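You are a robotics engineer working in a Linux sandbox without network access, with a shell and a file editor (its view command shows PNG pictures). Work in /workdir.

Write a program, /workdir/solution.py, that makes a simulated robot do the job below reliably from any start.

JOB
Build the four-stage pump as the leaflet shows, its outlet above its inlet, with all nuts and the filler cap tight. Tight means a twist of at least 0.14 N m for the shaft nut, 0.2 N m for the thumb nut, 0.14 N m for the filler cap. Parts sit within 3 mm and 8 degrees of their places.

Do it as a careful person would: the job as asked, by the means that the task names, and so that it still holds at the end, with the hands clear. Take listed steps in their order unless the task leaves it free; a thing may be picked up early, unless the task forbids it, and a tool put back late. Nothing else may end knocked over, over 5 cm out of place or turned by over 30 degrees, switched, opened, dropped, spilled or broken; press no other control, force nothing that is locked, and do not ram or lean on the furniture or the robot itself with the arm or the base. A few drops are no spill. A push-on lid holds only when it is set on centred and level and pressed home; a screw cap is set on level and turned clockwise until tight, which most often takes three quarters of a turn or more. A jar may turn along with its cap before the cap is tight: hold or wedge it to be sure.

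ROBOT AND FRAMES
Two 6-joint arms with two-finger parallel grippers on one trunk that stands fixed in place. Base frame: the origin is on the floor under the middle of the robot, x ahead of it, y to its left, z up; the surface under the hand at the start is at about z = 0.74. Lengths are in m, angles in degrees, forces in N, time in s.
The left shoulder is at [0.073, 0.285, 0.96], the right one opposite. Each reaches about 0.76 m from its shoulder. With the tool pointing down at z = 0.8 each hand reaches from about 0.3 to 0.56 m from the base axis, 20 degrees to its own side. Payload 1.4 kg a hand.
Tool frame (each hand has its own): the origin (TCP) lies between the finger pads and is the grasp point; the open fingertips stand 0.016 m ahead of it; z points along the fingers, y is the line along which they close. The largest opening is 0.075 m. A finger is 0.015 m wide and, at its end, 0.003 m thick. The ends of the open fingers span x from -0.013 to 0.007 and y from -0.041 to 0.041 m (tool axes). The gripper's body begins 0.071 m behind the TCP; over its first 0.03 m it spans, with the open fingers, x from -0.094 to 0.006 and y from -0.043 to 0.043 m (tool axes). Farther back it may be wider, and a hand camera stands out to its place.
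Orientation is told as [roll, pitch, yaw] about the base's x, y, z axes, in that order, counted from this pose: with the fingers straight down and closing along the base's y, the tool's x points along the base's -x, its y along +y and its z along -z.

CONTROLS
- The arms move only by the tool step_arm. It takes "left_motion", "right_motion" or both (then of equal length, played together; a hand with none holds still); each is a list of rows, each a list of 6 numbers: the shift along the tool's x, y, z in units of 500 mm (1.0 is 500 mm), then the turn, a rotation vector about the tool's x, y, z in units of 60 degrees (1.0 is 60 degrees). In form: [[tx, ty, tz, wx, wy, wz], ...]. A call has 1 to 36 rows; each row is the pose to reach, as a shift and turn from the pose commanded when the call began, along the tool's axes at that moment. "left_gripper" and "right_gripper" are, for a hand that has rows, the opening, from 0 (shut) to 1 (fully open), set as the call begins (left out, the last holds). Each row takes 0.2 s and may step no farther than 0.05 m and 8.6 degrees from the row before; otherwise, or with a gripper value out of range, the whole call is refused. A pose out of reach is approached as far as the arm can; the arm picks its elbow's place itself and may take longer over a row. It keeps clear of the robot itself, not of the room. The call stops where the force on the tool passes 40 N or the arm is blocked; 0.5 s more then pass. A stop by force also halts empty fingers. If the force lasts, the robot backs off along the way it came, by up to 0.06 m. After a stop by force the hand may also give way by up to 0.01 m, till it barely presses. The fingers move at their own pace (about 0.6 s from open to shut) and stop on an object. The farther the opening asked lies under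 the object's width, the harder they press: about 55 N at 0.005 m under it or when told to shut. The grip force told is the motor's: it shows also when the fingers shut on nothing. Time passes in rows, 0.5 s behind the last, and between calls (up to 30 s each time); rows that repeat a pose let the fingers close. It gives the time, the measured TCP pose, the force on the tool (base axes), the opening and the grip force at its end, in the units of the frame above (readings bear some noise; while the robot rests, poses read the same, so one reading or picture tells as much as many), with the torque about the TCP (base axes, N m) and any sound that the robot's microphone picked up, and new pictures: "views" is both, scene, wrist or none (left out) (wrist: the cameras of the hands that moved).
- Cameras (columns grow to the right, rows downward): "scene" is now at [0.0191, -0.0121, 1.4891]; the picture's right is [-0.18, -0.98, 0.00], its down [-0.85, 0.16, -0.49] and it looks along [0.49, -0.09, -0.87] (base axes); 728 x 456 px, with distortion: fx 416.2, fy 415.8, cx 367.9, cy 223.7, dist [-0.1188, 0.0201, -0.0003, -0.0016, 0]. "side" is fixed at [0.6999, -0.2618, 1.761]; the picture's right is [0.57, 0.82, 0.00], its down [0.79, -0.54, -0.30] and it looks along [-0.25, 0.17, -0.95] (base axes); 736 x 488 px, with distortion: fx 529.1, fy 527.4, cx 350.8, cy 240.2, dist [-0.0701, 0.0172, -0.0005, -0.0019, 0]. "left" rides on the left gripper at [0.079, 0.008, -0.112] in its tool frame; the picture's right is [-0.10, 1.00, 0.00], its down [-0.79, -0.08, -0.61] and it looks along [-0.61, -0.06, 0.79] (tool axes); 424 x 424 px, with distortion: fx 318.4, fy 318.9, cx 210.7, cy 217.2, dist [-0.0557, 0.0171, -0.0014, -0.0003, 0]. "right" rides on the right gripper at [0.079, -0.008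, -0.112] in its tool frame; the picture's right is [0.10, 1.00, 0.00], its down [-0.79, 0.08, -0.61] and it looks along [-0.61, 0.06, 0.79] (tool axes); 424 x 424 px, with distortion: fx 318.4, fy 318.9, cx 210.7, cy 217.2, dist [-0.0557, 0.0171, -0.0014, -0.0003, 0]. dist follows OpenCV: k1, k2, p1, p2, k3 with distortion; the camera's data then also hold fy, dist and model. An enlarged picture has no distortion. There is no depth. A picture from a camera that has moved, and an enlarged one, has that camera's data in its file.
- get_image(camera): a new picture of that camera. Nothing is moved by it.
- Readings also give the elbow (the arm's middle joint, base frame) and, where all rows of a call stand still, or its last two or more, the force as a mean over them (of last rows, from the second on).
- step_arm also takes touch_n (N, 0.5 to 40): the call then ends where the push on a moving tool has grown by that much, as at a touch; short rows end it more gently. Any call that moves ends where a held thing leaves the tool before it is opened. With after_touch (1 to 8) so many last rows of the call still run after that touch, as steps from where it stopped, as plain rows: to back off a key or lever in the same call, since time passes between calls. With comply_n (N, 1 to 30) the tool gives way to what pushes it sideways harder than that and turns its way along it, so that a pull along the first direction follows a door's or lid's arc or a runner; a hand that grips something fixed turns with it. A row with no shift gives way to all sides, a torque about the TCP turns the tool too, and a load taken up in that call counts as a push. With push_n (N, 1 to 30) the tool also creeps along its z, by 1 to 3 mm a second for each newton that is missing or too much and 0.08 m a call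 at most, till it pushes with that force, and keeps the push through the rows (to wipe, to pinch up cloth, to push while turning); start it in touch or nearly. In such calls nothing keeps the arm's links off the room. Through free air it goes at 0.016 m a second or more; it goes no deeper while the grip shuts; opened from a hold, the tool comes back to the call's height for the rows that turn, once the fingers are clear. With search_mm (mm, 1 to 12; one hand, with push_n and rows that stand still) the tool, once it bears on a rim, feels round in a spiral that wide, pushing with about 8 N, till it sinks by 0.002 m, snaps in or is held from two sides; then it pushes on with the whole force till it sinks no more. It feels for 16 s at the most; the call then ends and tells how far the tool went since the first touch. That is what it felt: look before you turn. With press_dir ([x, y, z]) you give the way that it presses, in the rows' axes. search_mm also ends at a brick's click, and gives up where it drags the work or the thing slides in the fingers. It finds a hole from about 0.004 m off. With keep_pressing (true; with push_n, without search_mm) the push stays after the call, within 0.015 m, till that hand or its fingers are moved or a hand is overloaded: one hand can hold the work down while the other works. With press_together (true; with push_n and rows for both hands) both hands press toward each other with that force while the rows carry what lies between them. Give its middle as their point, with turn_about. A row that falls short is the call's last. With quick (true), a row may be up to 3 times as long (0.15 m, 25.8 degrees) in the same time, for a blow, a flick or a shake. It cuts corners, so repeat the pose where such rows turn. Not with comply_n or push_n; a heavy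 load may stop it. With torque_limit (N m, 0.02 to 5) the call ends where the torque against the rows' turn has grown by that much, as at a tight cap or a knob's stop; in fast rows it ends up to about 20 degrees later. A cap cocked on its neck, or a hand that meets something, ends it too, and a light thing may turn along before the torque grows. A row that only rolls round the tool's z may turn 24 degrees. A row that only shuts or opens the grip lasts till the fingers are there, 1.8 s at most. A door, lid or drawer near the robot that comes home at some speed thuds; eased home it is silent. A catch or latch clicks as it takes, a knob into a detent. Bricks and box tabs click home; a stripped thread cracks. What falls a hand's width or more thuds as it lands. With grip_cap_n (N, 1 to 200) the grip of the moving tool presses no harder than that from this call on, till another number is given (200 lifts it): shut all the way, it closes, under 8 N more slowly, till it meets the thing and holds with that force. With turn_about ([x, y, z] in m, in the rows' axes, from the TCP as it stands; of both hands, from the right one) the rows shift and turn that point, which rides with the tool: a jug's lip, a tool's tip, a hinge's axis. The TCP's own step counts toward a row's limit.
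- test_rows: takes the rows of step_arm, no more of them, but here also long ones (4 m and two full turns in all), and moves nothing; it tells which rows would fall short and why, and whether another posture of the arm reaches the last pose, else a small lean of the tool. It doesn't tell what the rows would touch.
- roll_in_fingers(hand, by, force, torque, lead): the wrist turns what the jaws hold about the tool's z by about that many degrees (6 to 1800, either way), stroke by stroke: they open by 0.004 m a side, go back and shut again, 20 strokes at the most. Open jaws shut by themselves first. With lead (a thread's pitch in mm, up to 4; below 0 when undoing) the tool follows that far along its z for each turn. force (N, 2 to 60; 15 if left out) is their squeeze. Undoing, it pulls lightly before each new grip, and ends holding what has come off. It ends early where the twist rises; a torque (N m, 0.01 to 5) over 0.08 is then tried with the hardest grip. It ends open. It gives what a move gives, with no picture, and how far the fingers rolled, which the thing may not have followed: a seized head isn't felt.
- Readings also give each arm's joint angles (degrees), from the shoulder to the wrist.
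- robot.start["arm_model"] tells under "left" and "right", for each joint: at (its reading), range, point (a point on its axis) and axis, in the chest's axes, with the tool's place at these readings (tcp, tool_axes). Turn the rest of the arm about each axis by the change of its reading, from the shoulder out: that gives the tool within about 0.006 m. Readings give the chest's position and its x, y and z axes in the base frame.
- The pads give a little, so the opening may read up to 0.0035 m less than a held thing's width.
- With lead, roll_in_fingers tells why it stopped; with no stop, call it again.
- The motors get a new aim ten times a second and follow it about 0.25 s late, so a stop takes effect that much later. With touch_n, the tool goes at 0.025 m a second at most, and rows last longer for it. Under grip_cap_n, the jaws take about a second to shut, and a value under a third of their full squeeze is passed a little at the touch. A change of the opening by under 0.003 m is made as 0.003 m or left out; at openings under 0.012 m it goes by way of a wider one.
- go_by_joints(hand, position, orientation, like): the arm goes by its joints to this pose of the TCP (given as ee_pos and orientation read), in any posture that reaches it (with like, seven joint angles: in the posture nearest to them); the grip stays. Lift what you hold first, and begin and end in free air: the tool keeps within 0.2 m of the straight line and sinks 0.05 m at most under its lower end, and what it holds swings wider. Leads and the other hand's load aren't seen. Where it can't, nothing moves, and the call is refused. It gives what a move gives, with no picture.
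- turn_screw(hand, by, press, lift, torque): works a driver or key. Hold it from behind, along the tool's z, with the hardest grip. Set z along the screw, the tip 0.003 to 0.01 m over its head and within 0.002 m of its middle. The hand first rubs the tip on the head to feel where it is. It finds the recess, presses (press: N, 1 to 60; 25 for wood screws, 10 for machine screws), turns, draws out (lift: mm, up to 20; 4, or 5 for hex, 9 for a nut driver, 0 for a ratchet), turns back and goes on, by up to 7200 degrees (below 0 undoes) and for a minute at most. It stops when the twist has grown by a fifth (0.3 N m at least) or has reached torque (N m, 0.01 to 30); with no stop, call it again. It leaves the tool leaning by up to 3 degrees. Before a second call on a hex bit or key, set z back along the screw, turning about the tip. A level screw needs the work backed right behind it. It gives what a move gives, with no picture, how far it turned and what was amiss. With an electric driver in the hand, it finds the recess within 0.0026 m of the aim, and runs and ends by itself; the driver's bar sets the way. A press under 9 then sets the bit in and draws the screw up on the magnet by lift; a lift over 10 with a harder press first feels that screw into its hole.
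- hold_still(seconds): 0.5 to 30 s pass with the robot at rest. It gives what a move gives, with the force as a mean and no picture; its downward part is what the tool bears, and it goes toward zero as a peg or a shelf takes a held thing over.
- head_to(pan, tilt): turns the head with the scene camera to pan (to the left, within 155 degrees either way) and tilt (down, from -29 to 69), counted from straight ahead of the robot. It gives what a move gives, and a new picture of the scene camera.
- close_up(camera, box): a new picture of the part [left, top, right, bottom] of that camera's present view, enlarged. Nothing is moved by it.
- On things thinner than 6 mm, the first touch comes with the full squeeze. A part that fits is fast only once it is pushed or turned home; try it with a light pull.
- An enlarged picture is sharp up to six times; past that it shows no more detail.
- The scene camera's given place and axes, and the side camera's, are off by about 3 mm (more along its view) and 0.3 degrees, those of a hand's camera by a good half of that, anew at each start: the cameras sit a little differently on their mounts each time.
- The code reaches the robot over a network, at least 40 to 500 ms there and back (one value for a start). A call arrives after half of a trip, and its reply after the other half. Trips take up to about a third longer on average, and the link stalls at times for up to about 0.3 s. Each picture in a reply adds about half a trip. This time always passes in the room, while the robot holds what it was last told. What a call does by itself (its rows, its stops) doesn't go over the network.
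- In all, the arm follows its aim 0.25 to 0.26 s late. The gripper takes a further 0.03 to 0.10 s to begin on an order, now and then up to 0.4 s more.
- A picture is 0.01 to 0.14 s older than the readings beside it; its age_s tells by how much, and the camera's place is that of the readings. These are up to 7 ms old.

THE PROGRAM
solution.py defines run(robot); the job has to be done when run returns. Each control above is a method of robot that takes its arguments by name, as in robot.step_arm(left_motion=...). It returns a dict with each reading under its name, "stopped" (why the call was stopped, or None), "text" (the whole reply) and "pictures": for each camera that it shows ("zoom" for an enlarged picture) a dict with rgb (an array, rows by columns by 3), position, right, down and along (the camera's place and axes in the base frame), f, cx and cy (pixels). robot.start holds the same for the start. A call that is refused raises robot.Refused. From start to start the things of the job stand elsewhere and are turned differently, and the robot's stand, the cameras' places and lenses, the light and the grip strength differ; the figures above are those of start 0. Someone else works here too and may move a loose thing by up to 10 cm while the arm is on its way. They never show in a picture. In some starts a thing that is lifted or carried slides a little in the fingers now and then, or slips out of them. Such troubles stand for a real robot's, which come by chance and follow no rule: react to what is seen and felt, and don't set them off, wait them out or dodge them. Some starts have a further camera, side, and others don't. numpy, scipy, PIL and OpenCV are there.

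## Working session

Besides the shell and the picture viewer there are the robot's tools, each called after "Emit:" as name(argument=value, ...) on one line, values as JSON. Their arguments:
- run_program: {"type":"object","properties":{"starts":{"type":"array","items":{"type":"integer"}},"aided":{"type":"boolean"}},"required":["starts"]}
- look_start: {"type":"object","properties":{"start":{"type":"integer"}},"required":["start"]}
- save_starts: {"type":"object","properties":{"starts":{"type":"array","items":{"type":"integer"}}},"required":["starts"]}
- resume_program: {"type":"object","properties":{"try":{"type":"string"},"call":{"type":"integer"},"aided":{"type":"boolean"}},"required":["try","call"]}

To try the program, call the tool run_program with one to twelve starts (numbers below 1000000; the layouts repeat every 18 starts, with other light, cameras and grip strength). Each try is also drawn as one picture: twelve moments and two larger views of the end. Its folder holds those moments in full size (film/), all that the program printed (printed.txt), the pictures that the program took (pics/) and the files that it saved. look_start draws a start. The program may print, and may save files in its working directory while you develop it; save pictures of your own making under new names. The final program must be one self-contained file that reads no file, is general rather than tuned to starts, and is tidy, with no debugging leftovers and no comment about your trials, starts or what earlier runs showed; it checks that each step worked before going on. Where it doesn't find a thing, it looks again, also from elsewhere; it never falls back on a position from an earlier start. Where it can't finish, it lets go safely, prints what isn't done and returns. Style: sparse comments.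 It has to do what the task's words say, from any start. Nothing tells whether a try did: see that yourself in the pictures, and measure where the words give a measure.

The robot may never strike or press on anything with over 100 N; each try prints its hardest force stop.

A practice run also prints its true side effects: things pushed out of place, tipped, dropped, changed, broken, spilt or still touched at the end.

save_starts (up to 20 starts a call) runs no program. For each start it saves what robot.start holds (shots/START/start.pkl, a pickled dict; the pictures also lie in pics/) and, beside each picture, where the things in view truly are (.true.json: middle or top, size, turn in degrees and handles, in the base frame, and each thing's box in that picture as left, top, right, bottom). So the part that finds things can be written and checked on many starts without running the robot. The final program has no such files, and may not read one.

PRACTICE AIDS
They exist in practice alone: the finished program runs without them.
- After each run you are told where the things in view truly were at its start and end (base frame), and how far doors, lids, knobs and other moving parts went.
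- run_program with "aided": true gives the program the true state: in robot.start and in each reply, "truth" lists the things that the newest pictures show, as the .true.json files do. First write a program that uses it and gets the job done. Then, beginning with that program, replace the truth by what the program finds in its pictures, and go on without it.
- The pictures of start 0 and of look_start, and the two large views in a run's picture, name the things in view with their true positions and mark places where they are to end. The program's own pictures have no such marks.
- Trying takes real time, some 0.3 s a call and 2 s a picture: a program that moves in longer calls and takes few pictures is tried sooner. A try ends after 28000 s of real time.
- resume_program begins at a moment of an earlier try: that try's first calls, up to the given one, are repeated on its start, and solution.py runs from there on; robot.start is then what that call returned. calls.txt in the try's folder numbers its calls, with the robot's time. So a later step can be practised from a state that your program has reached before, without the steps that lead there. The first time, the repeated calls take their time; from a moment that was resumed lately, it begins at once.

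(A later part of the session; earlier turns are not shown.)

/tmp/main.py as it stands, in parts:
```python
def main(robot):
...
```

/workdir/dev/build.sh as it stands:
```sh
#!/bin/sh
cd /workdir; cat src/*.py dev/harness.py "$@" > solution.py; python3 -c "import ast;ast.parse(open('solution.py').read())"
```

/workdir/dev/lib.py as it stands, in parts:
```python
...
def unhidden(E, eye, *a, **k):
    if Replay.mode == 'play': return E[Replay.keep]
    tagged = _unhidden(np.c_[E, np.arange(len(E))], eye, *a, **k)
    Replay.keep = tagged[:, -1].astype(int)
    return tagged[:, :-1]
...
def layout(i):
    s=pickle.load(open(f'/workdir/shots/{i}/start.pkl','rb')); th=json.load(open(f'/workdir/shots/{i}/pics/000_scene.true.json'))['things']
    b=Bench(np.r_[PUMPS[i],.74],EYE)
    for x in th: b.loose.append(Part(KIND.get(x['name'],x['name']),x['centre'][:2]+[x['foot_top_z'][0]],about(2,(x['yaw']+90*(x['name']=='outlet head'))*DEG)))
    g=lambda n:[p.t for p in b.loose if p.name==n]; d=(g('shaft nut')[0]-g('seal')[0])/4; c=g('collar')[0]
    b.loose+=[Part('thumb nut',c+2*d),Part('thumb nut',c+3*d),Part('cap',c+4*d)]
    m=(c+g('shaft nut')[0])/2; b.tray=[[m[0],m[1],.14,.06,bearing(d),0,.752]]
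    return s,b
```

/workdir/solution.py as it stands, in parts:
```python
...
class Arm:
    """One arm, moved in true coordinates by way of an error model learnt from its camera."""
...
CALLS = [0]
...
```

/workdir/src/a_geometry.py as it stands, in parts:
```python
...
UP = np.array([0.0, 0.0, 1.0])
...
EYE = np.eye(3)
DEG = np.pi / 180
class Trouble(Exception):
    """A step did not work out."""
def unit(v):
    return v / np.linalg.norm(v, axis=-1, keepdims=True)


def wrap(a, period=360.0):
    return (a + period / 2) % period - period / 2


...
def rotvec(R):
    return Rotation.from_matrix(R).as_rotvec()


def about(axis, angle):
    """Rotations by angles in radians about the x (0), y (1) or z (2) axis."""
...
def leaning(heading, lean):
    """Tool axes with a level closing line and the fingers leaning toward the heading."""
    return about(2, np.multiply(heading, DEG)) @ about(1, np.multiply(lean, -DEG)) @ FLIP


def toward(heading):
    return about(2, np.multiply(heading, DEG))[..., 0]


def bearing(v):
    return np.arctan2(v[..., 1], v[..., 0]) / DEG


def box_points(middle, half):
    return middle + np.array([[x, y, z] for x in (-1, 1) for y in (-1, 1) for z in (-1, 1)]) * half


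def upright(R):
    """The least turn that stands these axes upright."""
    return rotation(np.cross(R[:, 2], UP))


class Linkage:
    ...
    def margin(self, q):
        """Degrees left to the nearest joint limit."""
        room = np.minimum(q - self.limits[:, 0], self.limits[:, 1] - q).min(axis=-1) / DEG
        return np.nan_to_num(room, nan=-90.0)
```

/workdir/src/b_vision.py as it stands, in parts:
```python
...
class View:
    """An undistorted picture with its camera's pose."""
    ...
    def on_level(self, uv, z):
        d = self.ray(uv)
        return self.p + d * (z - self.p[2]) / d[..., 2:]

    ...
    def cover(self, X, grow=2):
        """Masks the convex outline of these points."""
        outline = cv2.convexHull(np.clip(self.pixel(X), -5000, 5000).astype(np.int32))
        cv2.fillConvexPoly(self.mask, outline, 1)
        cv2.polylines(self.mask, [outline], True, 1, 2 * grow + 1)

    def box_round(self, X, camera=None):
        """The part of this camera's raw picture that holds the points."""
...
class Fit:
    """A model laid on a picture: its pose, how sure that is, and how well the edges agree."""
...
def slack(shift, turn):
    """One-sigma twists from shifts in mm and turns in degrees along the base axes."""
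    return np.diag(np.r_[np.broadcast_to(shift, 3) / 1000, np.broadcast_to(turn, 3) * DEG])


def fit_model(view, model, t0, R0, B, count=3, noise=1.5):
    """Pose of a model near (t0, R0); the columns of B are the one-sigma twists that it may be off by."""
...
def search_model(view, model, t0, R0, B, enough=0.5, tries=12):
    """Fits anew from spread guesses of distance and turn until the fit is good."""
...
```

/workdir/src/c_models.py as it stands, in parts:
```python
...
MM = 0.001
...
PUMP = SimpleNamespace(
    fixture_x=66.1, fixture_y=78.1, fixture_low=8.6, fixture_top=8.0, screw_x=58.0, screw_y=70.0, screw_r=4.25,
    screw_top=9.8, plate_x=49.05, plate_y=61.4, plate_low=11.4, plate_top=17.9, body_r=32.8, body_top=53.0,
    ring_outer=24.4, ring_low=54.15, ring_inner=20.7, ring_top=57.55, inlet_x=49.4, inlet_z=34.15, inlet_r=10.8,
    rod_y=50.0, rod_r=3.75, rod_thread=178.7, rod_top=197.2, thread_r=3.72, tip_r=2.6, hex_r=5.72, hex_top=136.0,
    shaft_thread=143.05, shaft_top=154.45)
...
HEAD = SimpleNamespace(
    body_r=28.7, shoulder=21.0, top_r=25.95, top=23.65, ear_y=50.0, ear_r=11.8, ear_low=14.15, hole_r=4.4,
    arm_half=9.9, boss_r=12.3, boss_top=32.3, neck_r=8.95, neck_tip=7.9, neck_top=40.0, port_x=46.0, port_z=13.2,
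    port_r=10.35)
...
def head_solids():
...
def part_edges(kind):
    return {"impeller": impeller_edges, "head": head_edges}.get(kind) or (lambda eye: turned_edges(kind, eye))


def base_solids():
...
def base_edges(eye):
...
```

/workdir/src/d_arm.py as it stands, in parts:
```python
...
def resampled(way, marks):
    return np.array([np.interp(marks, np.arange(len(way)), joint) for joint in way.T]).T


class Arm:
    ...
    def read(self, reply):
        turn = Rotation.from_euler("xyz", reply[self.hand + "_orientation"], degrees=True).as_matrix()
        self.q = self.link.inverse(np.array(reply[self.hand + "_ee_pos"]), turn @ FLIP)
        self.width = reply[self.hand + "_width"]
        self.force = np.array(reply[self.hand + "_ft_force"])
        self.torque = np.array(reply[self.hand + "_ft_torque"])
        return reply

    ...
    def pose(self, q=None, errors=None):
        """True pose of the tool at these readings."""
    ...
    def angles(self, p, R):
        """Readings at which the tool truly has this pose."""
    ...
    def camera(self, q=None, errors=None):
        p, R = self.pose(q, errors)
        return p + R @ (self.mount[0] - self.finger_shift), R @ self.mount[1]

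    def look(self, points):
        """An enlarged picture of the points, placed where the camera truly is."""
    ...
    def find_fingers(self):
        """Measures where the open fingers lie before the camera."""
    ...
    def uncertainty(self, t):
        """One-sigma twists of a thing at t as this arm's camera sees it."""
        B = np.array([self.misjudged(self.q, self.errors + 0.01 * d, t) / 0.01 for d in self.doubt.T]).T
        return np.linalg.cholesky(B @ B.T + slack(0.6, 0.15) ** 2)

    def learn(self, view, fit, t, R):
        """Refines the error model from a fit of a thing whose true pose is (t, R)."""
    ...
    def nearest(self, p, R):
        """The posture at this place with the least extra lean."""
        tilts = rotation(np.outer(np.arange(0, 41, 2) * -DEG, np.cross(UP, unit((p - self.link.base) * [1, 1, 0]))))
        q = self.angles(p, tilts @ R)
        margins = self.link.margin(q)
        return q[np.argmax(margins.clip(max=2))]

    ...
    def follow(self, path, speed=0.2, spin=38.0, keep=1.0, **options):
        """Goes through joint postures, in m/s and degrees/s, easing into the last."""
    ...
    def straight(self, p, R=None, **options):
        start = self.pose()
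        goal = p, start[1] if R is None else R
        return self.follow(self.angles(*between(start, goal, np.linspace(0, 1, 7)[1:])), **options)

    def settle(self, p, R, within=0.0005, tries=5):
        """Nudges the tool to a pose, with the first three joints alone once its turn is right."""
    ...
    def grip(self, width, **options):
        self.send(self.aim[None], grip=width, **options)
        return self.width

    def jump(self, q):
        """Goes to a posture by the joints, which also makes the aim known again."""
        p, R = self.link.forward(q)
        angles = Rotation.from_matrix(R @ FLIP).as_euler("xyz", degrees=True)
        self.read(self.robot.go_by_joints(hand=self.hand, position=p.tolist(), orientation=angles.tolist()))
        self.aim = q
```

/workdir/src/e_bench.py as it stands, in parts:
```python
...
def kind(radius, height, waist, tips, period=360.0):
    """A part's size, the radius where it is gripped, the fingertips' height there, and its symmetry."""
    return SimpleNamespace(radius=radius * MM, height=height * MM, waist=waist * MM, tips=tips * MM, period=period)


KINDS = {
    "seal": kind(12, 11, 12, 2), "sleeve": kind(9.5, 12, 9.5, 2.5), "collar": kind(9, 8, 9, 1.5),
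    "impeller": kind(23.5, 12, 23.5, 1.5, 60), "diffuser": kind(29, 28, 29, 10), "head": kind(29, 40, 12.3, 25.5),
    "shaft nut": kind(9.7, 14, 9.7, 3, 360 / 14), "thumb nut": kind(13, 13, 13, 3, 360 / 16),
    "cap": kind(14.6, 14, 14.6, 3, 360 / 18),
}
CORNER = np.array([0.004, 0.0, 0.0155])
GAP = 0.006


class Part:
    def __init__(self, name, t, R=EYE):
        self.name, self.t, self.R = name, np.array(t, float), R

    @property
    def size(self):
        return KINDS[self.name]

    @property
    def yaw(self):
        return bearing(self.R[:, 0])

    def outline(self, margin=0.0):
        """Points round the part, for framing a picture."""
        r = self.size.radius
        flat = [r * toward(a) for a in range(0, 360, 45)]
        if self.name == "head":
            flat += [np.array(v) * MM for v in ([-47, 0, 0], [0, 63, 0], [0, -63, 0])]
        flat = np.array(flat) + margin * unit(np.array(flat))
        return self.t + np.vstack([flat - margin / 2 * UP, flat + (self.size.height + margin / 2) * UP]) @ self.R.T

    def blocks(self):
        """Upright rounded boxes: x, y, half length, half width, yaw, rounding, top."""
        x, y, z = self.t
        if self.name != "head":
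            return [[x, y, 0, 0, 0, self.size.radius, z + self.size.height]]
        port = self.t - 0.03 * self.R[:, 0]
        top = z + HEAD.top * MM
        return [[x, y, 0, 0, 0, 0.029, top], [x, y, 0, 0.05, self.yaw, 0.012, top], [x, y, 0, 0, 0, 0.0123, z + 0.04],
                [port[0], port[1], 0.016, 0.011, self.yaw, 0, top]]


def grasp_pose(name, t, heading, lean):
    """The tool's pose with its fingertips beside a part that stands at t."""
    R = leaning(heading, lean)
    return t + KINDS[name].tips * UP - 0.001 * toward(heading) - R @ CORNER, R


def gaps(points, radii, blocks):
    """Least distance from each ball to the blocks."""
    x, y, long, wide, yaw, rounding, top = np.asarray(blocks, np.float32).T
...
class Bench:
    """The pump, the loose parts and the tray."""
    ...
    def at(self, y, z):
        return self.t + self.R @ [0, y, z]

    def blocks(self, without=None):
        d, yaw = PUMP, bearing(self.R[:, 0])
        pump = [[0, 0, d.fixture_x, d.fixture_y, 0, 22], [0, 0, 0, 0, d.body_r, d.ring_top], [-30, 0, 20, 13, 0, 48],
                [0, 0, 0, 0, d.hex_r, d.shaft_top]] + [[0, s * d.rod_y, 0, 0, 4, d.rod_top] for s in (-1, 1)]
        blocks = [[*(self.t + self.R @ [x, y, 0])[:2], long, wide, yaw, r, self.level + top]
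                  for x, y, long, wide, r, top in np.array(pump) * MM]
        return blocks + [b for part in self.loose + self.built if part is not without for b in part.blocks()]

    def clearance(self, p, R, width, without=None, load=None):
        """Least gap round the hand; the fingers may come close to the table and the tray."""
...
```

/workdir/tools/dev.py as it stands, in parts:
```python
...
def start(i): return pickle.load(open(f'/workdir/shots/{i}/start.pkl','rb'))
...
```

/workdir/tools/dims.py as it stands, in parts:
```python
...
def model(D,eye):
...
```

```bash
cd /workdir; cat > src/f_job.py <<'E'


# ---------------------------------------------------------------- the job

def step(name, seat, entry=PUMP.shaft_top, y=0.0, yaw=None, torque=None):
    """A part's place: the height of its foot when seated and when it first meets its post."""
    return SimpleNamespace(name=name, seat=seat * MM, entry=entry * MM, y=y * MM, yaw=yaw, torque=torque)


STAGE = 24
STEPS = [step("seal", 48)]
for stage in range(3):
    STEPS += [step("impeller", 59 + STAGE * stage, yaw=30), step("sleeve", 71 + STAGE * stage), step("diffuser", 53 + STAGE * stage)]
STEPS += [step("impeller", 131, yaw=30), step("shaft nut", 143, torque=0.14), step("diffuser", 125, 157),
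          step("head", 149, PUMP.rod_top - HEAD.ear_low, yaw=0)]
STEPS += [step("collar", 172.65, PUMP.rod_top, y) for y in (PUMP.rod_y, -PUMP.rod_y)]
STEPS += [step("thumb nut", 180.65, PUMP.rod_top, y, torque=0.2) for y in (PUMP.rod_y, -PUMP.rod_y)]
STEPS += [step("cap", 179, 189, torque=0.14)]

LEANS = np.arange(20, 56, 2.5)[:, None]
TURNS = np.arange(-60, 61, 5.0)
HOVER = 0.01


def widened(cov, shift, turn):
    return np.linalg.cholesky(cov + slack(shift, turn) ** 2)


class Job:
    def __init__(self, robot):
        self.robot = robot
        self.arms = [Arm(robot, hand) for hand in ("left", "right")]
        self.bench = None

    # ------------------------------------------------------------ getting about

    def go(self, arm, goal, without=None, **options):
        """Moves to a posture by the shortest way that is clear."""
        def with_lifts(q):
            p, R = arm.pose(q)
            back = unit((arm.link.base - p) * [1, 1, 0])
            along = -unit(R[:, 2] * [1, 1, 0] - R[:, 0] * [1, 1, 0])
            shifts = [0.05 * UP, 0.05 * along + 0.01 * UP, 0.07 * (along + UP), 0.12 * UP,
                      0.12 * back + (1.02 - p[2]) * UP, (1.06 - p[2]) * UP]
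            return [q] + [lifted for lifted in (arm.nearest(p + shift, R) for shift in shifts) if arm.link.margin(lifted) > 0]

        load = arm.held and arm.held.balls()
        routes = [np.array([arm.q, a, b, goal]) for a in with_lifts(arm.q) for b in with_lifts(goal)]
        routes.sort(key=lambda route: np.linalg.norm(np.diff(route, axis=0) * [2, 2, 2, 1, 1, 0.5], axis=1).sum())
        best, spare = None, -np.inf
        for route in routes:
            p, R = arm.pose(resampled(route, 3 * (0.5 - 0.5 * np.cos(np.linspace(0, np.pi, 70)))))
            gap = self.bench.clearance(p, R, arm.width, without, load)
            ends = [gap[k] - 0.002 + 0.15 * np.linalg.norm(p - p[k], axis=1) for k in (0, -1)]
            room = (gap - np.minimum(np.minimum(*ends), 0.025)).min()
            if room > spare:
                best, spare = route, room
            if spare >= 0:
                break
        log("go", arm.hand, "spare %.1f" % (spare * 1e3), "route", [k for k, r in enumerate(routes) if r is best])
        if not arm.follow(best[1:], **options):
            raise Trouble("the arm was stopped: %s" % arm.reply["stopped"])

    def park(self, arm):
        if np.abs(arm.q - arm.home).max() > 5 * DEG:
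            self.go(arm, arm.home, speed=0.24)

    def view_from(self, arm, target, distance, turn=0.0, lean=25.0, roll=0.0):
        """Moves the hand's camera to where it sees the target past the fingers."""
        extra = np.stack(np.meshgrid([0, -12, 12, -25, 25], [0, 8, 16, 26], [0, 0.03, 0.06, 0.1, 0.15]), -1).reshape(-1, 3)
        R = leaning(bearing(target - arm.link.base) + turn + extra[:, 0], lean + extra[:, 1]) @ about(2, roll * DEG)
        p = target - R @ arm.mount[1] @ unit(np.array([0, -0.3, 1])) * (distance + extra[:, 2:]) - R @ arm.mount[0]
        cost = self.bench.strain(arm, p, R, arm.width, least=0.02) + np.abs(extra) @ [0.02, 0.04, 10]
        if not np.isfinite(cost.min()):
            raise Trouble("there is no place to look from")
        self.go(arm, arm.angles(p[cost.argmin()], R[cost.argmin()]))

    # ------------------------------------------------------------ looking

    def calibrate(self, arm):
        bench = self.bench
        for turn, lean, distance, roll in ((0, 25, 0.32, 0), (-25, 40, 0.26, 0), (25, 20, 0.26, 0), (30, 45, 0.26, 12),
                                           (-25, 15, 0.28, -12), (0, 35, 0.22, 0)):
            self.view_from(arm, bench.at(0, 0.04), distance, turn, lean, roll)
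            view = arm.look(box_points(bench.at(0, 0.09), [0.09, 0.1, 0.11]))
            fit = search_model(view, bench.edges(), bench.t, bench.R, arm.uncertainty(bench.t))
            if fit.score > 0.4:
                arm.learn(view, fit, bench.t, bench.R)
            log("calib", arm.hand, "%.2f" % fit.score, (fit.t - bench.t) * 1e3)
        ok = arm.find_fingers()
        log("fingers", ok, arm.finger_shift * 1e3, arm.errors[:6] / DEG)

    def sight(self, arm, part, cov=None):
        """Measures a loose part with the hand's camera."""
        period = part.size.period
        if cov is None:
            B = arm.uncertainty(part.t)
            B, yaws = widened(B @ B.T, [4, 4, 1], [0.3, 0.3, 5]), np.arange(0, period, 10) if period < 360 else [0]
        else:
            B, yaws = widened(cov, 0.9, [0.4, 0.4, 1]), [0]
        view = arm.look(part.outline(0.012 if cov is None else 0.005))
        fit = max((fit_model(view, part_edges(part.name), part.t, about(2, yaw * DEG) @ part.R, B) for yaw in yaws),
                  key=lambda fit: fit.score)
        log("sight", part.name, "%.2f" % fit.score, (fit.t - part.t) * 1e3, rotvec(fit.R) / DEG)
        keep("sight", view, name=part.name, t=fit.t, Rt=fit.R, score=fit.score)
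        if fit.score < 0.35:
            raise Trouble("the %s is not where it was" % part.name)
        part.t, part.R = fit.t, upright(fit.R) @ fit.R
        return fit.cov

    def see_held(self, arm):
        """Measures how the part lies in the fingers."""
        held = arm.held
        p, R = arm.pose()
        view = arm.look(p + held.outline(0.006) @ R.T)
        p, R = arm.pose()
        B = np.kron(np.eye(2), R) @ slack([1.0, 0.5, 1.0], [1, 3, 1])
        fit = search_model(view, part_edges(held.name), p + R @ held.t, R @ held.R, B, 0.4, 6)
        t, axes = (fit.t - p) @ R, R.T @ fit.R
        log("held", held.name, "%.2f" % fit.score, (t - held.t) * 1e3, rotvec(axes @ held.R.T) / DEG)
        keep("held", view, name=held.name, t=fit.t, Rt=fit.R, score=fit.score)
        if fit.score > 0.3:
            held.t, held.R = t, axes
        return fit.score > 0.3

    def see_pump(self, arm, height):
        """The pump's pose as this arm finds it from where it is."""
        bench = self.bench
        view = arm.look(box_points(bench.at(0, height), [0.03, 0.06, 0.07]))
        if arm.held:
            p, R = arm.pose()
            view.cover(p + arm.held.outline(0.001) @ R.T)
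        B = arm.uncertainty(bench.t)
        fit = search_model(view, bench.edges(), bench.t, bench.R, widened(B @ B.T, 0.7, 0.1), 0.45, 4)
        log("pump", "%.2f" % fit.score, (fit.t + fit.R[:, 2] * height - bench.at(0, height)) * 1e3, rotvec(fit.R @ bench.R.T) / DEG)
        keep("pump", view, t=fit.t, Rt=fit.R, score=fit.score, built=[(b.name, b.t, b.R) for b in bench.built], bench=(bench.t, bench.R))
        return view, (fit if fit.score > 0.35 else Fit(bench.t, bench.R))

    # ------------------------------------------------------------ planning

    def pick_costs(self, arm, part):
        headings = bearing(part.t - arm.link.base) + TURNS
        p, R = grasp_pose(part.name, part.t, headings, LEANS)
        cost = self.bench.strain(arm, p, R, part.size.opening, part)
        cost[arm.margin(p + (part.size.height + 0.005) * UP, R) < 0.5] += 4
        return headings, cost + (TURNS / 50) ** 2

    def place_costs(self, arm, place, headings):
        """Cost of each lean and heading at the pump, and the height down to which the hand can take the part."""
        size, bench = KINDS[place.name], self.bench
        heights = np.linspace(place.entry + HOVER, place.seat, 9)
        cost, lowest = 0.0, np.full((len(LEANS), len(headings)), np.inf)
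        going = np.ones(lowest.shape, bool)
        for z in heights:
            strain = np.full(lowest.shape, np.inf)
            p, R = grasp_pose(place.name, bench.at(place.y, z), headings, LEANS)
            strain[going] = bench.strain(arm, p[going], R[going], size.opening)
            needed = z > place.entry - 0.035
            going &= strain < (np.inf if needed else 3)
            lowest[going] = z
            if needed:
                cost = np.maximum(cost, strain)
        return cost + (lowest - place.seat) * 60, lowest

    def plan(self, part, place, arms=None):
        """The arm, lean and headings with which a part goes from where it lies to its place."""
        best = SimpleNamespace(cost=np.inf)
        for arm in arms or self.arms:
            picks, pick_cost = self.pick_costs(arm, part)
            if not np.isfinite(pick_cost.min()):
                continue
            places = bearing(self.bench.t - arm.link.base) + TURNS
            allowed = np.zeros((len(picks), len(places)))
            if place.yaw is not None:
                turn = self.bench.yaw + place.yaw - part.yaw
                places += wrap(picks[0] + turn - places[0], 5)
                allowed[np.abs(wrap(places - picks[:, None] - turn, part.size.period)) > 1] = np.inf
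            place_cost, lowest = self.place_costs(arm, place, places)
            cost = pick_cost[:, :, None] + place_cost[:, None, :] + allowed + (LEANS[..., None] - 20) / 40
            i, j, k = np.unravel_index(cost.argmin(), cost.shape)
            if cost[i, j, k] < best.cost:
                best = SimpleNamespace(cost=cost[i, j, k], arm=arm, lean=LEANS[i, 0], pick=picks[j], place=places[k],
                                       lowest=lowest[i, k])
        return best

    # ------------------------------------------------------------ handling

    def hover(self, arm, part, heading, lean):
        p, R = grasp_pose(part.name, part.t, heading, lean)
        self.go(arm, arm.nearest(p + (part.size.height + 0.035) * UP, R), grip=0.075)
        return self.sight(arm, part)

    def pick(self, arm, part, heading, lean, cov):
        size = part.size
        p, R = grasp_pose(part.name, part.t, heading, lean)
        self.go(arm, arm.nearest(p + (size.height - size.tips + 0.008) * UP, R), speed=0.08, grip=size.opening)
        self.sight(arm, part, cov)
        p, R = grasp_pose(part.name, part.t, heading, lean)
        arm.settle(*arm.pose(arm.nearest(p + (size.height - size.tips + 0.004) * UP, R)), within=0.0015)
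        arm.straight(p, R, speed=0.04)
        miss = arm.settle(p, R)
        arm.grip(2 * size.waist - 0.008)
        log("gripped", part.name, "miss %.1f" % (miss * 1e3), "width %.1f" % (arm.width * 1e3), (arm.pose()[0] - p) * 1e3, arm.force)
        p, R = arm.pose()
        if abs(arm.width - 2 * size.waist + 0.001) > 0.004:
            raise Trouble("the fingers missed the %s" % part.name)
        t = (part.t - p) @ R
        arm.held = Part(part.name, t * [1, 0, 1], R.T @ part.R)
        self.bench.loose.remove(part)
        arm.follow(arm.nearest(p + 0.025 * UP, R), speed=0.06)

    def carrying(self, arm, t, heading, yaw=None):
        """The tool's pose that has the held part upright at t."""
        held = arm.held
        R = leaning(heading, np.arctan2(-held.R[0, 2], -held.R[2, 2]) / DEG)
        R = upright(R @ held.R) @ R
        if yaw is not None:
            R = about(2, wrap(yaw - bearing((R @ held.R)[:, 0]), held.size.period) * DEG) @ R
        return t - R @ held.t, R

    def line_up(self, arm, place, heading):
        """Brings the held part right over its post; gives the tool's pose for each height of the part."""
        pump = Fit(self.bench.t, self.bench.R)

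        def pose_at(z, turn=0.0):
            yaw = None if place.yaw is None else bearing(pump.R[:, 0]) + place.yaw
            return self.carrying(arm, pump.t + pump.R @ [0, place.y, z], heading + turn, yaw)

        self.go(arm, arm.angles(*pose_at(place.entry + HOVER)))
        self.see_held(arm)
        _, pump = self.see_pump(arm, place.entry - 0.02)
        arm.straight(*pose_at(place.entry + 0.004), speed=0.03)
        miss = arm.settle(*pose_at(place.entry + 0.004))
        log("lined up %.1f" % (miss * 1e3))
        self.see_held(arm)
        _, pump = self.see_pump(arm, place.entry - 0.02)
        return pose_at

    def lower(self, arm, pose_at, heights):
        """Lowers the part step by step; tells how far it hangs above the last height tried."""
        for z in heights:
            p, R = pose_at(z)
            arm.straight(p, R, speed=0.03)
            lag = arm.pose()[0] - p
            log("lower %.1f" % (z * 1e3), lag * 1e3, arm.force, arm.reply["stopped"], sounds(arm))
            if lag[2] > 0.0035:
                break
        return z + lag[2]

    def let_go(self, arm):
        arm.grip(arm.held.size.opening)
        log("let go", sounds(arm))
        arm.held = None

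    def seated(self, arm, place):
        """Height of the part's foot on its post, and its pose there."""
        bench = self.bench
        self.view_from(arm, bench.at(place.y, place.seat + 0.02), 0.2, lean=30)
        _, pump = self.see_pump(arm, place.seat + 0.03)
        part = Part(place.name, pump.t + pump.R @ [0, place.y, place.seat], pump.R @ about(2, (place.yaw or 0) * DEG))
        view = arm.look(part.outline(0.012))
        fit = fit_model(view, bench.edges_of(part), part.t, part.R, slack([0.6, 0.6, 3], [1, 1, 3]))
        t = (fit.t - pump.t) @ pump.R
        log("seated", place.name, "%.2f" % fit.score, t * 1e3, rotvec(fit.R) / DEG)
        keep("seated", view, name=place.name, t=fit.t, Rt=fit.R, score=fit.score)
        return t[2]

    def fetch(self, place):
        plans = [(self.plan(part, step_without_yaw(place)), part) for part in self.bench.loose if part.name == place.name]
        plan, part = min(plans, key=lambda pair: pair[0].cost)
        if not np.isfinite(plan.cost):
            raise Trouble("no way for the %s" % place.name)
        arm = plan.arm
        for other in self.arms:
            if other is not arm:
                self.park(other)
        cov = self.hover(arm, part, plan.pick, plan.lean)
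        plan = self.plan(part, place, [arm])
        log("plan", place.name, arm.hand, {k: round(float(v), 3) for k, v in vars(plan).items() if k != "arm"})
        self.pick(arm, part, plan.pick, plan.lean, cov)
        return plan

    def slide_on(self, place):
        plan = self.fetch(place)
        arm = plan.arm
        pose_at = self.line_up(arm, place, plan.place)
        heights = [z for z in place.entry - np.array([0.003, 0.01, 0.017, 0.024, 0.04, 0.06, 0.08]) if z > plan.lowest + 0.003]
        self.lower(arm, pose_at, heights + [plan.lowest])
        self.let_go(arm)
        self.seated(arm, place)
        self.bench.built.append(Part(place.name, self.bench.at(place.y, place.seat), self.bench.R @ about(2, (place.yaw or 0) * DEG)))


def step_without_yaw(place):
    return SimpleNamespace(**{**vars(place), "yaw": None})
E
python3 - <<'E'
s=open('/workdir/src/e_bench.py').read()
s=s.replace('''    return SimpleNamespace(radius=radius * MM, height=height * MM, waist=waist * MM, tips=tips * MM, period=period)''','''    return SimpleNamespace(radius=radius * MM, height=height * MM, waist=waist * MM, tips=tips * MM, period=period,
                           opening=(2 * waist + 11) * MM)''')
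s=s.replace("GAP = 0.006\n","")
s=s.replace('''

def grasp_pose(''','''
    def balls(self):
        """Balls that fill the part."""
        r = min(self.size.radius, self.size.height / 2)
        spots = (self.size.radius - r) * toward(np.arange(0, 360, 45)) + r * UP
        if self.name == "head":
            r, spots = 0.013, np.vstack([0.016 * toward(np.arange(0, 360, 45)), [[-0.035, 0, 0], [0, 0.05, 0.006], [0, -0.05, 0.006]]]) + 0.013 * UP
        return np.c_[self.t + spots @ self.R.T, np.full(len(spots), r)]

    def solids(self):
        """Cylinders and boxes that hide what lies behind, in the part's own frame."""
        if self.name == "head":
            return head_solids()
        tiers = {"impeller": [(22, 9), (9.1, 12)], "diffuser": [(29, 23.6), (23.4, 28)]}.get(self.name)
        tiers = np.array(tiers) * MM if tiers else [(self.size.radius * 0.96, self.size.height)]
        return np.array([[0, 0, r, 0, top] for r, top in tiers]), np.zeros((0, 2, 3))


def grasp_pose(''')
s=s.replace('''    def blocks(self, without=None):
        d, yaw = PUMP, bearing(self.R[:, 0])''','''    @property
    def yaw(self):
        return bearing(self.R[:, 0])

    def solids(self):
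        """What the built parts hide, in the pump's frame."""
        cylinders, boxes = [np.zeros((0, 5))], [np.zeros((0, 2, 3))]
        for part in self.built:
            t = (part.t - self.t) @ self.R
            own = part.solids()
            cylinders.append(own[0] + [t[0], t[1], 0, t[2], t[2]])
            boxes.append(own[1] + t)
        return np.vstack(cylinders), np.vstack(boxes)

    def edges(self):
        """Edge model of the pump as far as it is built."""
        solids = self.solids()
        large = [((part.t - self.t) @ self.R, part_edges(part.name)) for part in self.built if part.name in ("diffuser", "head")]

        def edges(eye):
            parts = [model(eye - t) + np.r_[t, np.zeros(8)] for t, model in large[-2:]]
            return unhidden(np.vstack([base_edges(eye)] + parts), eye, *solids)
        return edges

    def edges_of(self, part):
        """Edge model of a part on the pump, without what the pump hides."""
        t, R = (part.t - self.t) @ self.R, self.R.T @ part.R
        cylinders, boxes = (np.vstack(pair) for pair in zip(base_solids(), self.solids()))

        def edges(eye):
            E = part_edges(part.name)(eye)
            return unhidden(np.c_[t + E[:, :3] @ R.T, E], t + R @ eye, cylinders, boxes, 0.001)[:, 3:]
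        return edges

    def blocks(self, without=None):
        d, yaw = PUMP, self.yaw''')
open('/workdir/src/e_bench.py','w').write(s)
E
cat > dev/harness.py <<'E'


# ===== dev harness =====
import pickle, time, sys, traceback, io
np.set_printoptions(precision=2, suppress=True, linewidth=200)
KEPT = []; CALLS = [0]; CKPT = {}; LOG = []; CLOCK = [0]
def keep(tag, view, **k):
    d = dict(tag=tag, png=cv2.imencode('.png', view.rgb)[1], p=view.p, R=view.R, f=view.f, c=view.c, call=CALLS[0], mask=cv2.imencode('.png', view.mask)[1]); d.update(k); KEPT.append(d)
def log(*a):
    LOG.append('%4d %5.0f ' % (CALLS[0], CLOCK[0]) + ' '.join(str(x) for x in a))
def sounds(arm):
    return ''
class Proxy:
    def __init__(s, robot): s._r = robot; s.start = robot.start; s.Refused = robot.Refused; s.truth = robot.start.get('truth'); s.seen = set()
    def __getattr__(s, name):
        f = getattr(s._r, name)
        def call(**k):
            CALLS[0] += 1
            r = f(**k)
            CLOCK[0] = r.get('clock', CLOCK[0])
            if r.get('truth'): s.truth = r['truth']
            extra = [l for l in r['text'].split('\n') if not l.startswith(('clock', 'left_', 'right_', 'left joints', 'right joints', 'chest', 'head pan')) and l.strip()]
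            if name != 'close_up' and (extra or r.get('stopped')): log('   >>', name, r.get('stopped'), ' | '.join(extra)[:300])
            return r
        return call
class _P(pickle.Pickler):
    def persistent_id(s, o):
        if isinstance(o, Proxy): return 'robot'
        if isinstance(o, type) and globals().get(o.__name__) is o and o is not SimpleNamespace: return o.__name__
def checkpoint(tag, state):
    b = io.BytesIO(); _P(b).dump(state); CKPT[tag] = (CALLS[0], b.getvalue()); log('CHECKPOINT', tag, CALLS[0])
def restore(run, tag, robot):
    n, b = pickle.load(open(f'/workdir/runs/{run}/ckpt.pkl', 'rb'))[tag]
    class U(pickle.Unpickler):
        def persistent_load(s, k): return robot if k == 'robot' else globals()[k]
    CALLS[0] = n
    return U(io.BytesIO(b)).load()
def run(robot):
    t0 = time.time()
    try: main(Proxy(robot))
    except Exception:
        log(traceback.format_exc()); print(traceback.format_exc()[-500:])
    pickle.dump(KEPT, open('kept.pkl', 'wb')); pickle.dump(CKPT, open('ckpt.pkl', 'wb')); open('log.txt', 'w').write('\n'.join(LOG) + '\n')
    print('calls', CALLS[0], 'real %.0f' % (time.time() - t0), 'cpu %.0f' % time.process_time())
E
cat > dev/common.py <<'E'

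KIND = {'shaft seal': 'seal', 'shaft sleeve': 'sleeve', 'rod collar': 'collar', 'outlet head': 'head'}
def setup(robot):
    job = Job(robot)
    for a in job.arms: a.jump(a.home)
    scene = View(robot.head_to(pan=0, tilt=56)['pictures']['scene'])
    hsv=cv2.cvtColor(scene.rgb,cv2.COLOR_RGB2HSV)
    m=((hsv[...,0]>65)&(hsv[...,0]<95)&(hsv[...,1]>90)&(hsv[...,2]>30)).astype(np.uint8)
    m=cv2.morphologyEx(m,cv2.MORPH_CLOSE,np.ones((5,5)))
    n,l,st,ce=cv2.connectedComponentsWithStats(m)
    b=scene.on_level(ce[1+np.argmax(st[1:,4])],0.762)+[0.008,0.002,0]; b[2]=0.74
    v = View(robot.close_up(camera='scene', box=scene.box_round(box_points(b + 0.07 * UP, [.07, .09, .1])))['pictures']['zoom'])
    f = search_model(v, base_edges, b, EYE, slack([7, 7, .1], [0.02, 0.02, 2])); log('pump', f.t * 1e3, rotvec(f.R) / DEG, f.score)
    t = f.t; b = job.bench = Bench(f.t, f.R)
    off = t - [np.round((t[0] - .495) / .05) * .05 + .495, np.round(t[1] / .05) * .05, t[2]]
    for x in robot.start['truth']: b.loose.append(Part(KIND.get(x['name'], x['name']), np.array(x['centre'][:2] + [x['foot_top_z'][0]]) + off, about(2, (x['yaw'] + 90 * (x['name'] == 'outlet head')) * DEG)))
    g = lambda n: [p.t for p in b.loose if p.name == n]; d = (g('shaft nut')[0] - g('seal')[0]) / 4; c = g('collar')[0]; d[2] = 0
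    b.loose += [Part('thumb nut', c + 2 * d), Part('thumb nut', c + 3 * d), Part('cap', c + 4 * d)]
    m = (c + g('shaft nut')[0]) / 2; b.tray = [[m[0], m[1], .14, .06, bearing(d), 0, .752]]
    for a in job.arms: job.calibrate(a); job.park(a)
    return job
E
cat >> dev/lib.py <<'E'
def log(*a): pass
def keep(*a, **k): pass
class Fake:
    def __init__(s, start): s.start = start
def offline(i):
    s, b = layout(i); job = Job(Fake(s)); job.bench = b
    return job
E
cat > /tmp/p.py <<'E'
exec(open('/workdir/dev/lib.py').read())
for i in map(int,sys.argv[1:]):
    job=offline(i); b=job.bench; t0=time.time()
    print('layout',i,b.t)
    for place in STEPS:
        plans=[(job.plan(part,place),part) for part in b.loose if part.name==place.name]
        plan,part=min(plans,key=lambda p:p[0].cost)
        print('  %-10s'%place.name,part.t[:2], 'none' if not np.isfinite(plan.cost) else '%s cost %.1f lean %.1f pick %.0f place %.0f fall %.0f'%(plan.arm.hand,plan.cost,plan.lean,plan.pick,plan.place,(plan.lowest-place.seat)*1e3))
        b.loose.remove(part); b.built.append(Part(place.name,b.at(place.y,place.seat)))
    print(time.time()-t0)
E
python3 /tmp/p.py 0 5 8
```

```text
layout 0 [ 0.495 -0.05   0.74 ]
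  seal       [ 0.38  -0.219] right cost 2.5 lean 50.0 pick 14 place -0 fall 15
  impeller   [ 0.589 -0.388] right cost 2.9 lean 22.5 pick -9 place 83 fall 40
  sleeve     [ 0.39  -0.271] right cost 2.3 lean 45.0 pick 5 place -0 fall 12
  diffuser   [ 0.345 -0.001] right cost 2.6 lean 20.0 pick 46 place 80 fall 42
  impeller   [ 0.608 -0.175] right cost 1.6 lean 20.0 pick 28 place 82 fall 20
  sleeve     [ 0.401 -0.323] right cost 1.5 lean 20.0 pick -4 place 85 fall 9
  diffuser   [0.513 0.092] right cost 3.3 lean 27.5 pick 31 place 80 fall 33
  impeller   [ 0.548 -0.261] right cost 0.5 lean 20.0 pick 25 place 77 fall 0
  sleeve     [ 0.411 -0.375] right cost 1.4 lean 20.0 pick -12 place 10 fall 6
  diffuser   [0.521 0.19 ] left cost 2.5 lean 27.5 pick -13 place -69 fall 24
  impeller   [ 0.674 -0.286] right cost 2.9 lean 30.0 pick 6 place 60 fall 0
  shaft nut  [ 0.422 -0.427] right cost 2.9 lean 20.0 pick -19 place 30 fall 0
  diffuser   [0.639 0.125] left cost 1.1 lean 27.5 pick -17 place -64 fall 0
  head       [0.349 0.17 ] right cost 0.3 lean 25.0 pick 43 place 75 fall 0
  collar     [ 0.326 -0.23 ] left cost 2.9 lean 27.5 pick -63 place -79 fall 0
  collar     [ 0.336 -0.282] right cost 2.8 lean 20.0 pick 4 place 80 fall 0
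  thumb nut  [ 0.347 -0.334] right cost 1.0 lean 22.5 pick -2 place 35 fall 0
  thumb nut  [ 0.3575 -0.386 ] right cost 1.1 lean 20.0 pick -26 place 25 fall 0
  cap        [ 0.368 -0.438] right cost 1.3 lean 20.0 pick -24 place 30 fall 0
3.8164052963256836
layout 5 [0.495 0.15  0.74 ]
  seal       [ 0.381 -0.015] left cost 2.5 lean 50.0 pick -44 place 1 fall 15
  impeller   [0.564 0.032] left cost 5.2 lean 22.5 pick -28 place -63 fall 53
  sleeve     [ 0.386 -0.067] left cost 2.3 lean 45.0 pick -48 place 1 fall 12
  diffuser   [0.394 0.425] left cost 2.6 lean 20.0 pick 21 place -79 fall 42
  impeller   [ 0.611 -0.045] right cost 7.4 lean 52.5 pick 25 place -0 fall 31
  sleeve     [ 0.391 -0.12 ] left cost 1.6 lean 22.5 pick -52 place -79 fall 9
  diffuser   [0.446 0.311] left cost 1.4 lean 25.0 pick 2 place -79 fall 11
  impeller   [0.641 0.141] left cost 6.9 lean 52.5 pick -50 place -0 fall 7
  sleeve     [ 0.396 -0.173] left cost 1.5 lean 22.5 pick -55 place -9 fall 6
  diffuser   [0.645 0.43 ] left cost 1.7 lean 27.5 pick 13 place -79 fall 16
  impeller   [0.637 0.034] right cost 4.5 lean 50.0 pick 50 place 2 fall 0
  shaft nut  [ 0.401 -0.226] left cost 3.6 lean 32.5 pick -62 place -19 fall 0
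  diffuser   [0.618 0.544] left cost 1.3 lean 30.0 pick 24 place -79 fall 0
  head       [0.331 0.226] none
  collar     [ 0.326 -0.02 ] left cost 2.7 lean 20.0 pick -50 place -79 fall 0
  collar     [ 0.331 -0.073] left cost 3.1 lean 20.0 pick -59 place -79 fall 0
  thumb nut  [ 0.336  -0.1255] left cost 0.8 lean 20.0 pick -62 place -14 fall 0
  thumb nut  [ 0.341  -0.1782] left cost 0.8 lean 20.0 pick -65 place -24 fall 0
  cap        [ 0.346 -0.231] left cost 1.5 lean 27.5 pick -62 place -29 fall 0
3.585543155670166
layout 8 [0.595 0.05  0.74 ]
  seal       [ 0.527 -0.122] left cost 2.4 lean 50.0 pick -42 place -0 fall 15
  impeller   [ 0.481 -0.027] right cost 8.5 lean 52.5 pick 33 place -0 fall 53
  sleeve     [ 0.523 -0.175] left cost 2.4 lean 45.0 pick -46 place -0 fall 12
  diffuser   [0.429 0.116] left cost 7.8 lean 55.0 pick -26 place -0 fall 56
  impeller   [ 0.685 -0.139] none
  sleeve     [ 0.517 -0.281] right cost 2.1 lean 45.0 pick -3 place 13 fall 9
  diffuser   [0.712 0.402] left cost 6.4 lean 55.0 pick 4 place -0 fall 33
  impeller   [ 0.618 -0.243] none
  sleeve     [ 0.52  -0.228] right cost 2.1 lean 42.5 pick 4 place 18 fall 6
  diffuser   [0.659 0.218] left cost 5.0 lean 55.0 pick -18 place -0 fall 8
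  impeller   [ 0.737 -0.278] right cost 4.0 lean 47.5 pick -8 place 3 fall 0
  shaft nut  [ 0.514 -0.334] none
  diffuser   [0.573 0.336] left cost 4.4 lean 52.5 pick -16 place -0 fall 0
  head       [0.459 0.295] left cost 0.6 lean 37.5 pick 9 place -8 fall 0
  collar     [ 0.472 -0.119] left cost 3.5 lean 42.5 pick -45 place -70 fall 0
  collar     [ 0.469 -0.172] right cost 3.9 lean 47.5 pick 7 place 68 fall 0
  thumb nut  [ 0.4655 -0.225 ] left cost 1.3 lean 40.0 pick -57 place -0 fall 0
  thumb nut  [ 0.4622 -0.278 ] right cost 1.5 lean 40.0 pick -2 place 28 fall 0
  cap        [ 0.459 -0.331] right cost 1.9 lean 45.0 pick -4 place 23 fall 0
1.6661312580108643
```

```bash
cd /workdir; python3 - <<'E'
s=open('src/f_job.py').read()
s=s.replace("        return cost + (lowest - place.seat) * 60, lowest","        return cost + (lowest - place.seat) * 60 + (wrap(headings - bench.yaw) / 40) ** 2, lowest")
open('src/f_job.py','w').write(s)
E
python3 /tmp/p.py 0 | head -12
cat > /tmp/main.py <<'E'
def main(robot):
    job = setup(robot)
    for k, place in enumerate(STEPS[:4]):
        checkpoint(k, job)
        job.slide_on(place)
    checkpoint(4, job)
    for a in job.arms: job.park(a)
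E
dev/build.sh dev/common.py /tmp/main.py
```

```text
layout 0 [ 0.495 -0.05   0.74 ]
  seal       [ 0.38  -0.219] right cost 2.5 lean 50.0 pick 14 place -0 fall 15
  impeller   [ 0.608 -0.175] right cost 6.4 lean 22.5 pick 18 place 72 fall 40
  sleeve     [ 0.39  -0.271] right cost 2.3 lean 45.0 pick 5 place -0 fall 12
  diffuser   [ 0.345 -0.001] right cost 5.3 lean 22.5 pick 46 place 60 fall 42
  impeller   [ 0.548 -0.261] right cost 5.1 lean 22.5 pick 15 place 67 fall 20
  sleeve     [ 0.401 -0.323] right cost 1.8 lean 30.0 pick -4 place -0 fall 9
  diffuser   [0.513 0.092] right cost 6.4 lean 55.0 pick 41 place -0 fall 33
  impeller   [ 0.589 -0.388] right cost 3.8 lean 20.0 pick -19 place 73 fall 0
  sleeve     [ 0.411 -0.375] right cost 1.4 lean 20.0 pick -12 place -0 fall 6
  diffuser   [0.521 0.19 ] left cost 4.9 lean 27.5 pick -13 place -54 fall 24
  impeller   [ 0.674 -0.286] right cost 3.8 lean 47.5 pick 6 place 0 fall 0
```

Emit:
run_program(starts=[0], aided=true)

```text
start 0: the program ran to its end; ended at 230 s after 169 calls; force stops 0; side effects: none; picture: runs/013_start0/film.png
truly, at the start (base frame, m): shaft seal middle [0.38, -0.219, 0.749], turned -79.0 degrees; impeller middle [0.674, -0.286, 0.746], turned -144.0 degrees; shaft sleeve middle [0.39, -0.271, 0.75], turned -79.0 degrees; diffuser middle [0.345, -0.001, 0.754], turned -63.0 degrees; impeller middle [0.548, -0.261, 0.746], turned 38.0 degrees; shaft sleeve middle [0.401, -0.323, 0.75], turned -79.0 degrees; diffuser middle [0.521, 0.19, 0.754], turned 155.0 degrees; impeller middle [0.608, -0.175, 0.746], turned 96.0 degrees; shaft sleeve middle [0.411, -0.375, 0.75], turned -79.0 degrees; diffuser middle [0.513, 0.092, 0.754], turned -82.0 degrees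; impeller middle [0.589, -0.388, 0.746], turned 178.0 degrees; diffuser middle [0.639, 0.125, 0.754], turned 162.0 degrees; outlet head middle [0.349, 0.17, 0.76], turned -122.0 degrees; rod collar middle [0.326, -0.23, 0.748], turned -79.0 degrees; rod collar middle [0.336, -0.282, 0.748], turned -79.0 degrees; shaft nut middle [0.422, -0.427, 0.751], turned -79.0 degrees
truly, at the end (base frame, m): shaft seal middle [0.49, -0.05, 0.791], turned -109.0 degrees; impeller middle [0.674, -0.286, 0.746], turned -144.0 degrees; shaft sleeve middle [0.49, -0.05, 0.815], turned -16.0 degrees; diffuser middle [0.49, -0.05, 0.806], turned -50.0 degrees; impeller middle [0.548, -0.261, 0.746], turned 38.0 degrees; shaft sleeve middle [0.401, -0.324, 0.75], turned -79.0 degrees; diffuser middle [0.521, 0.19, 0.754], turned 155.0 degrees; impeller middle [0.608, -0.175, 0.746], turned 96.0 degrees; shaft sleeve middle [0.411, -0.375, 0.75], turned -79.0 degrees; diffuser middle [0.513, 0.092, 0.754], turned -82.0 degrees; impeller middle [0.49, -0.05, 0.803], turned -90.0 degrees; diffuser middle [0.639, 0.125, 0.754], turned 162.0 degrees; outlet head middle [0.349, 0.17, 0.76], turned -122.0 degrees; rod collar middle [0.326, -0.23, 0.748], turned -79.0 degrees; rod collar middle [0.337, -0.282, 0.748], turned -79.0 degrees; shaft nut middle [0.422, -0.427, 0.751], turned -79.0 degrees
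calls 169 real 115 cpu 6
```

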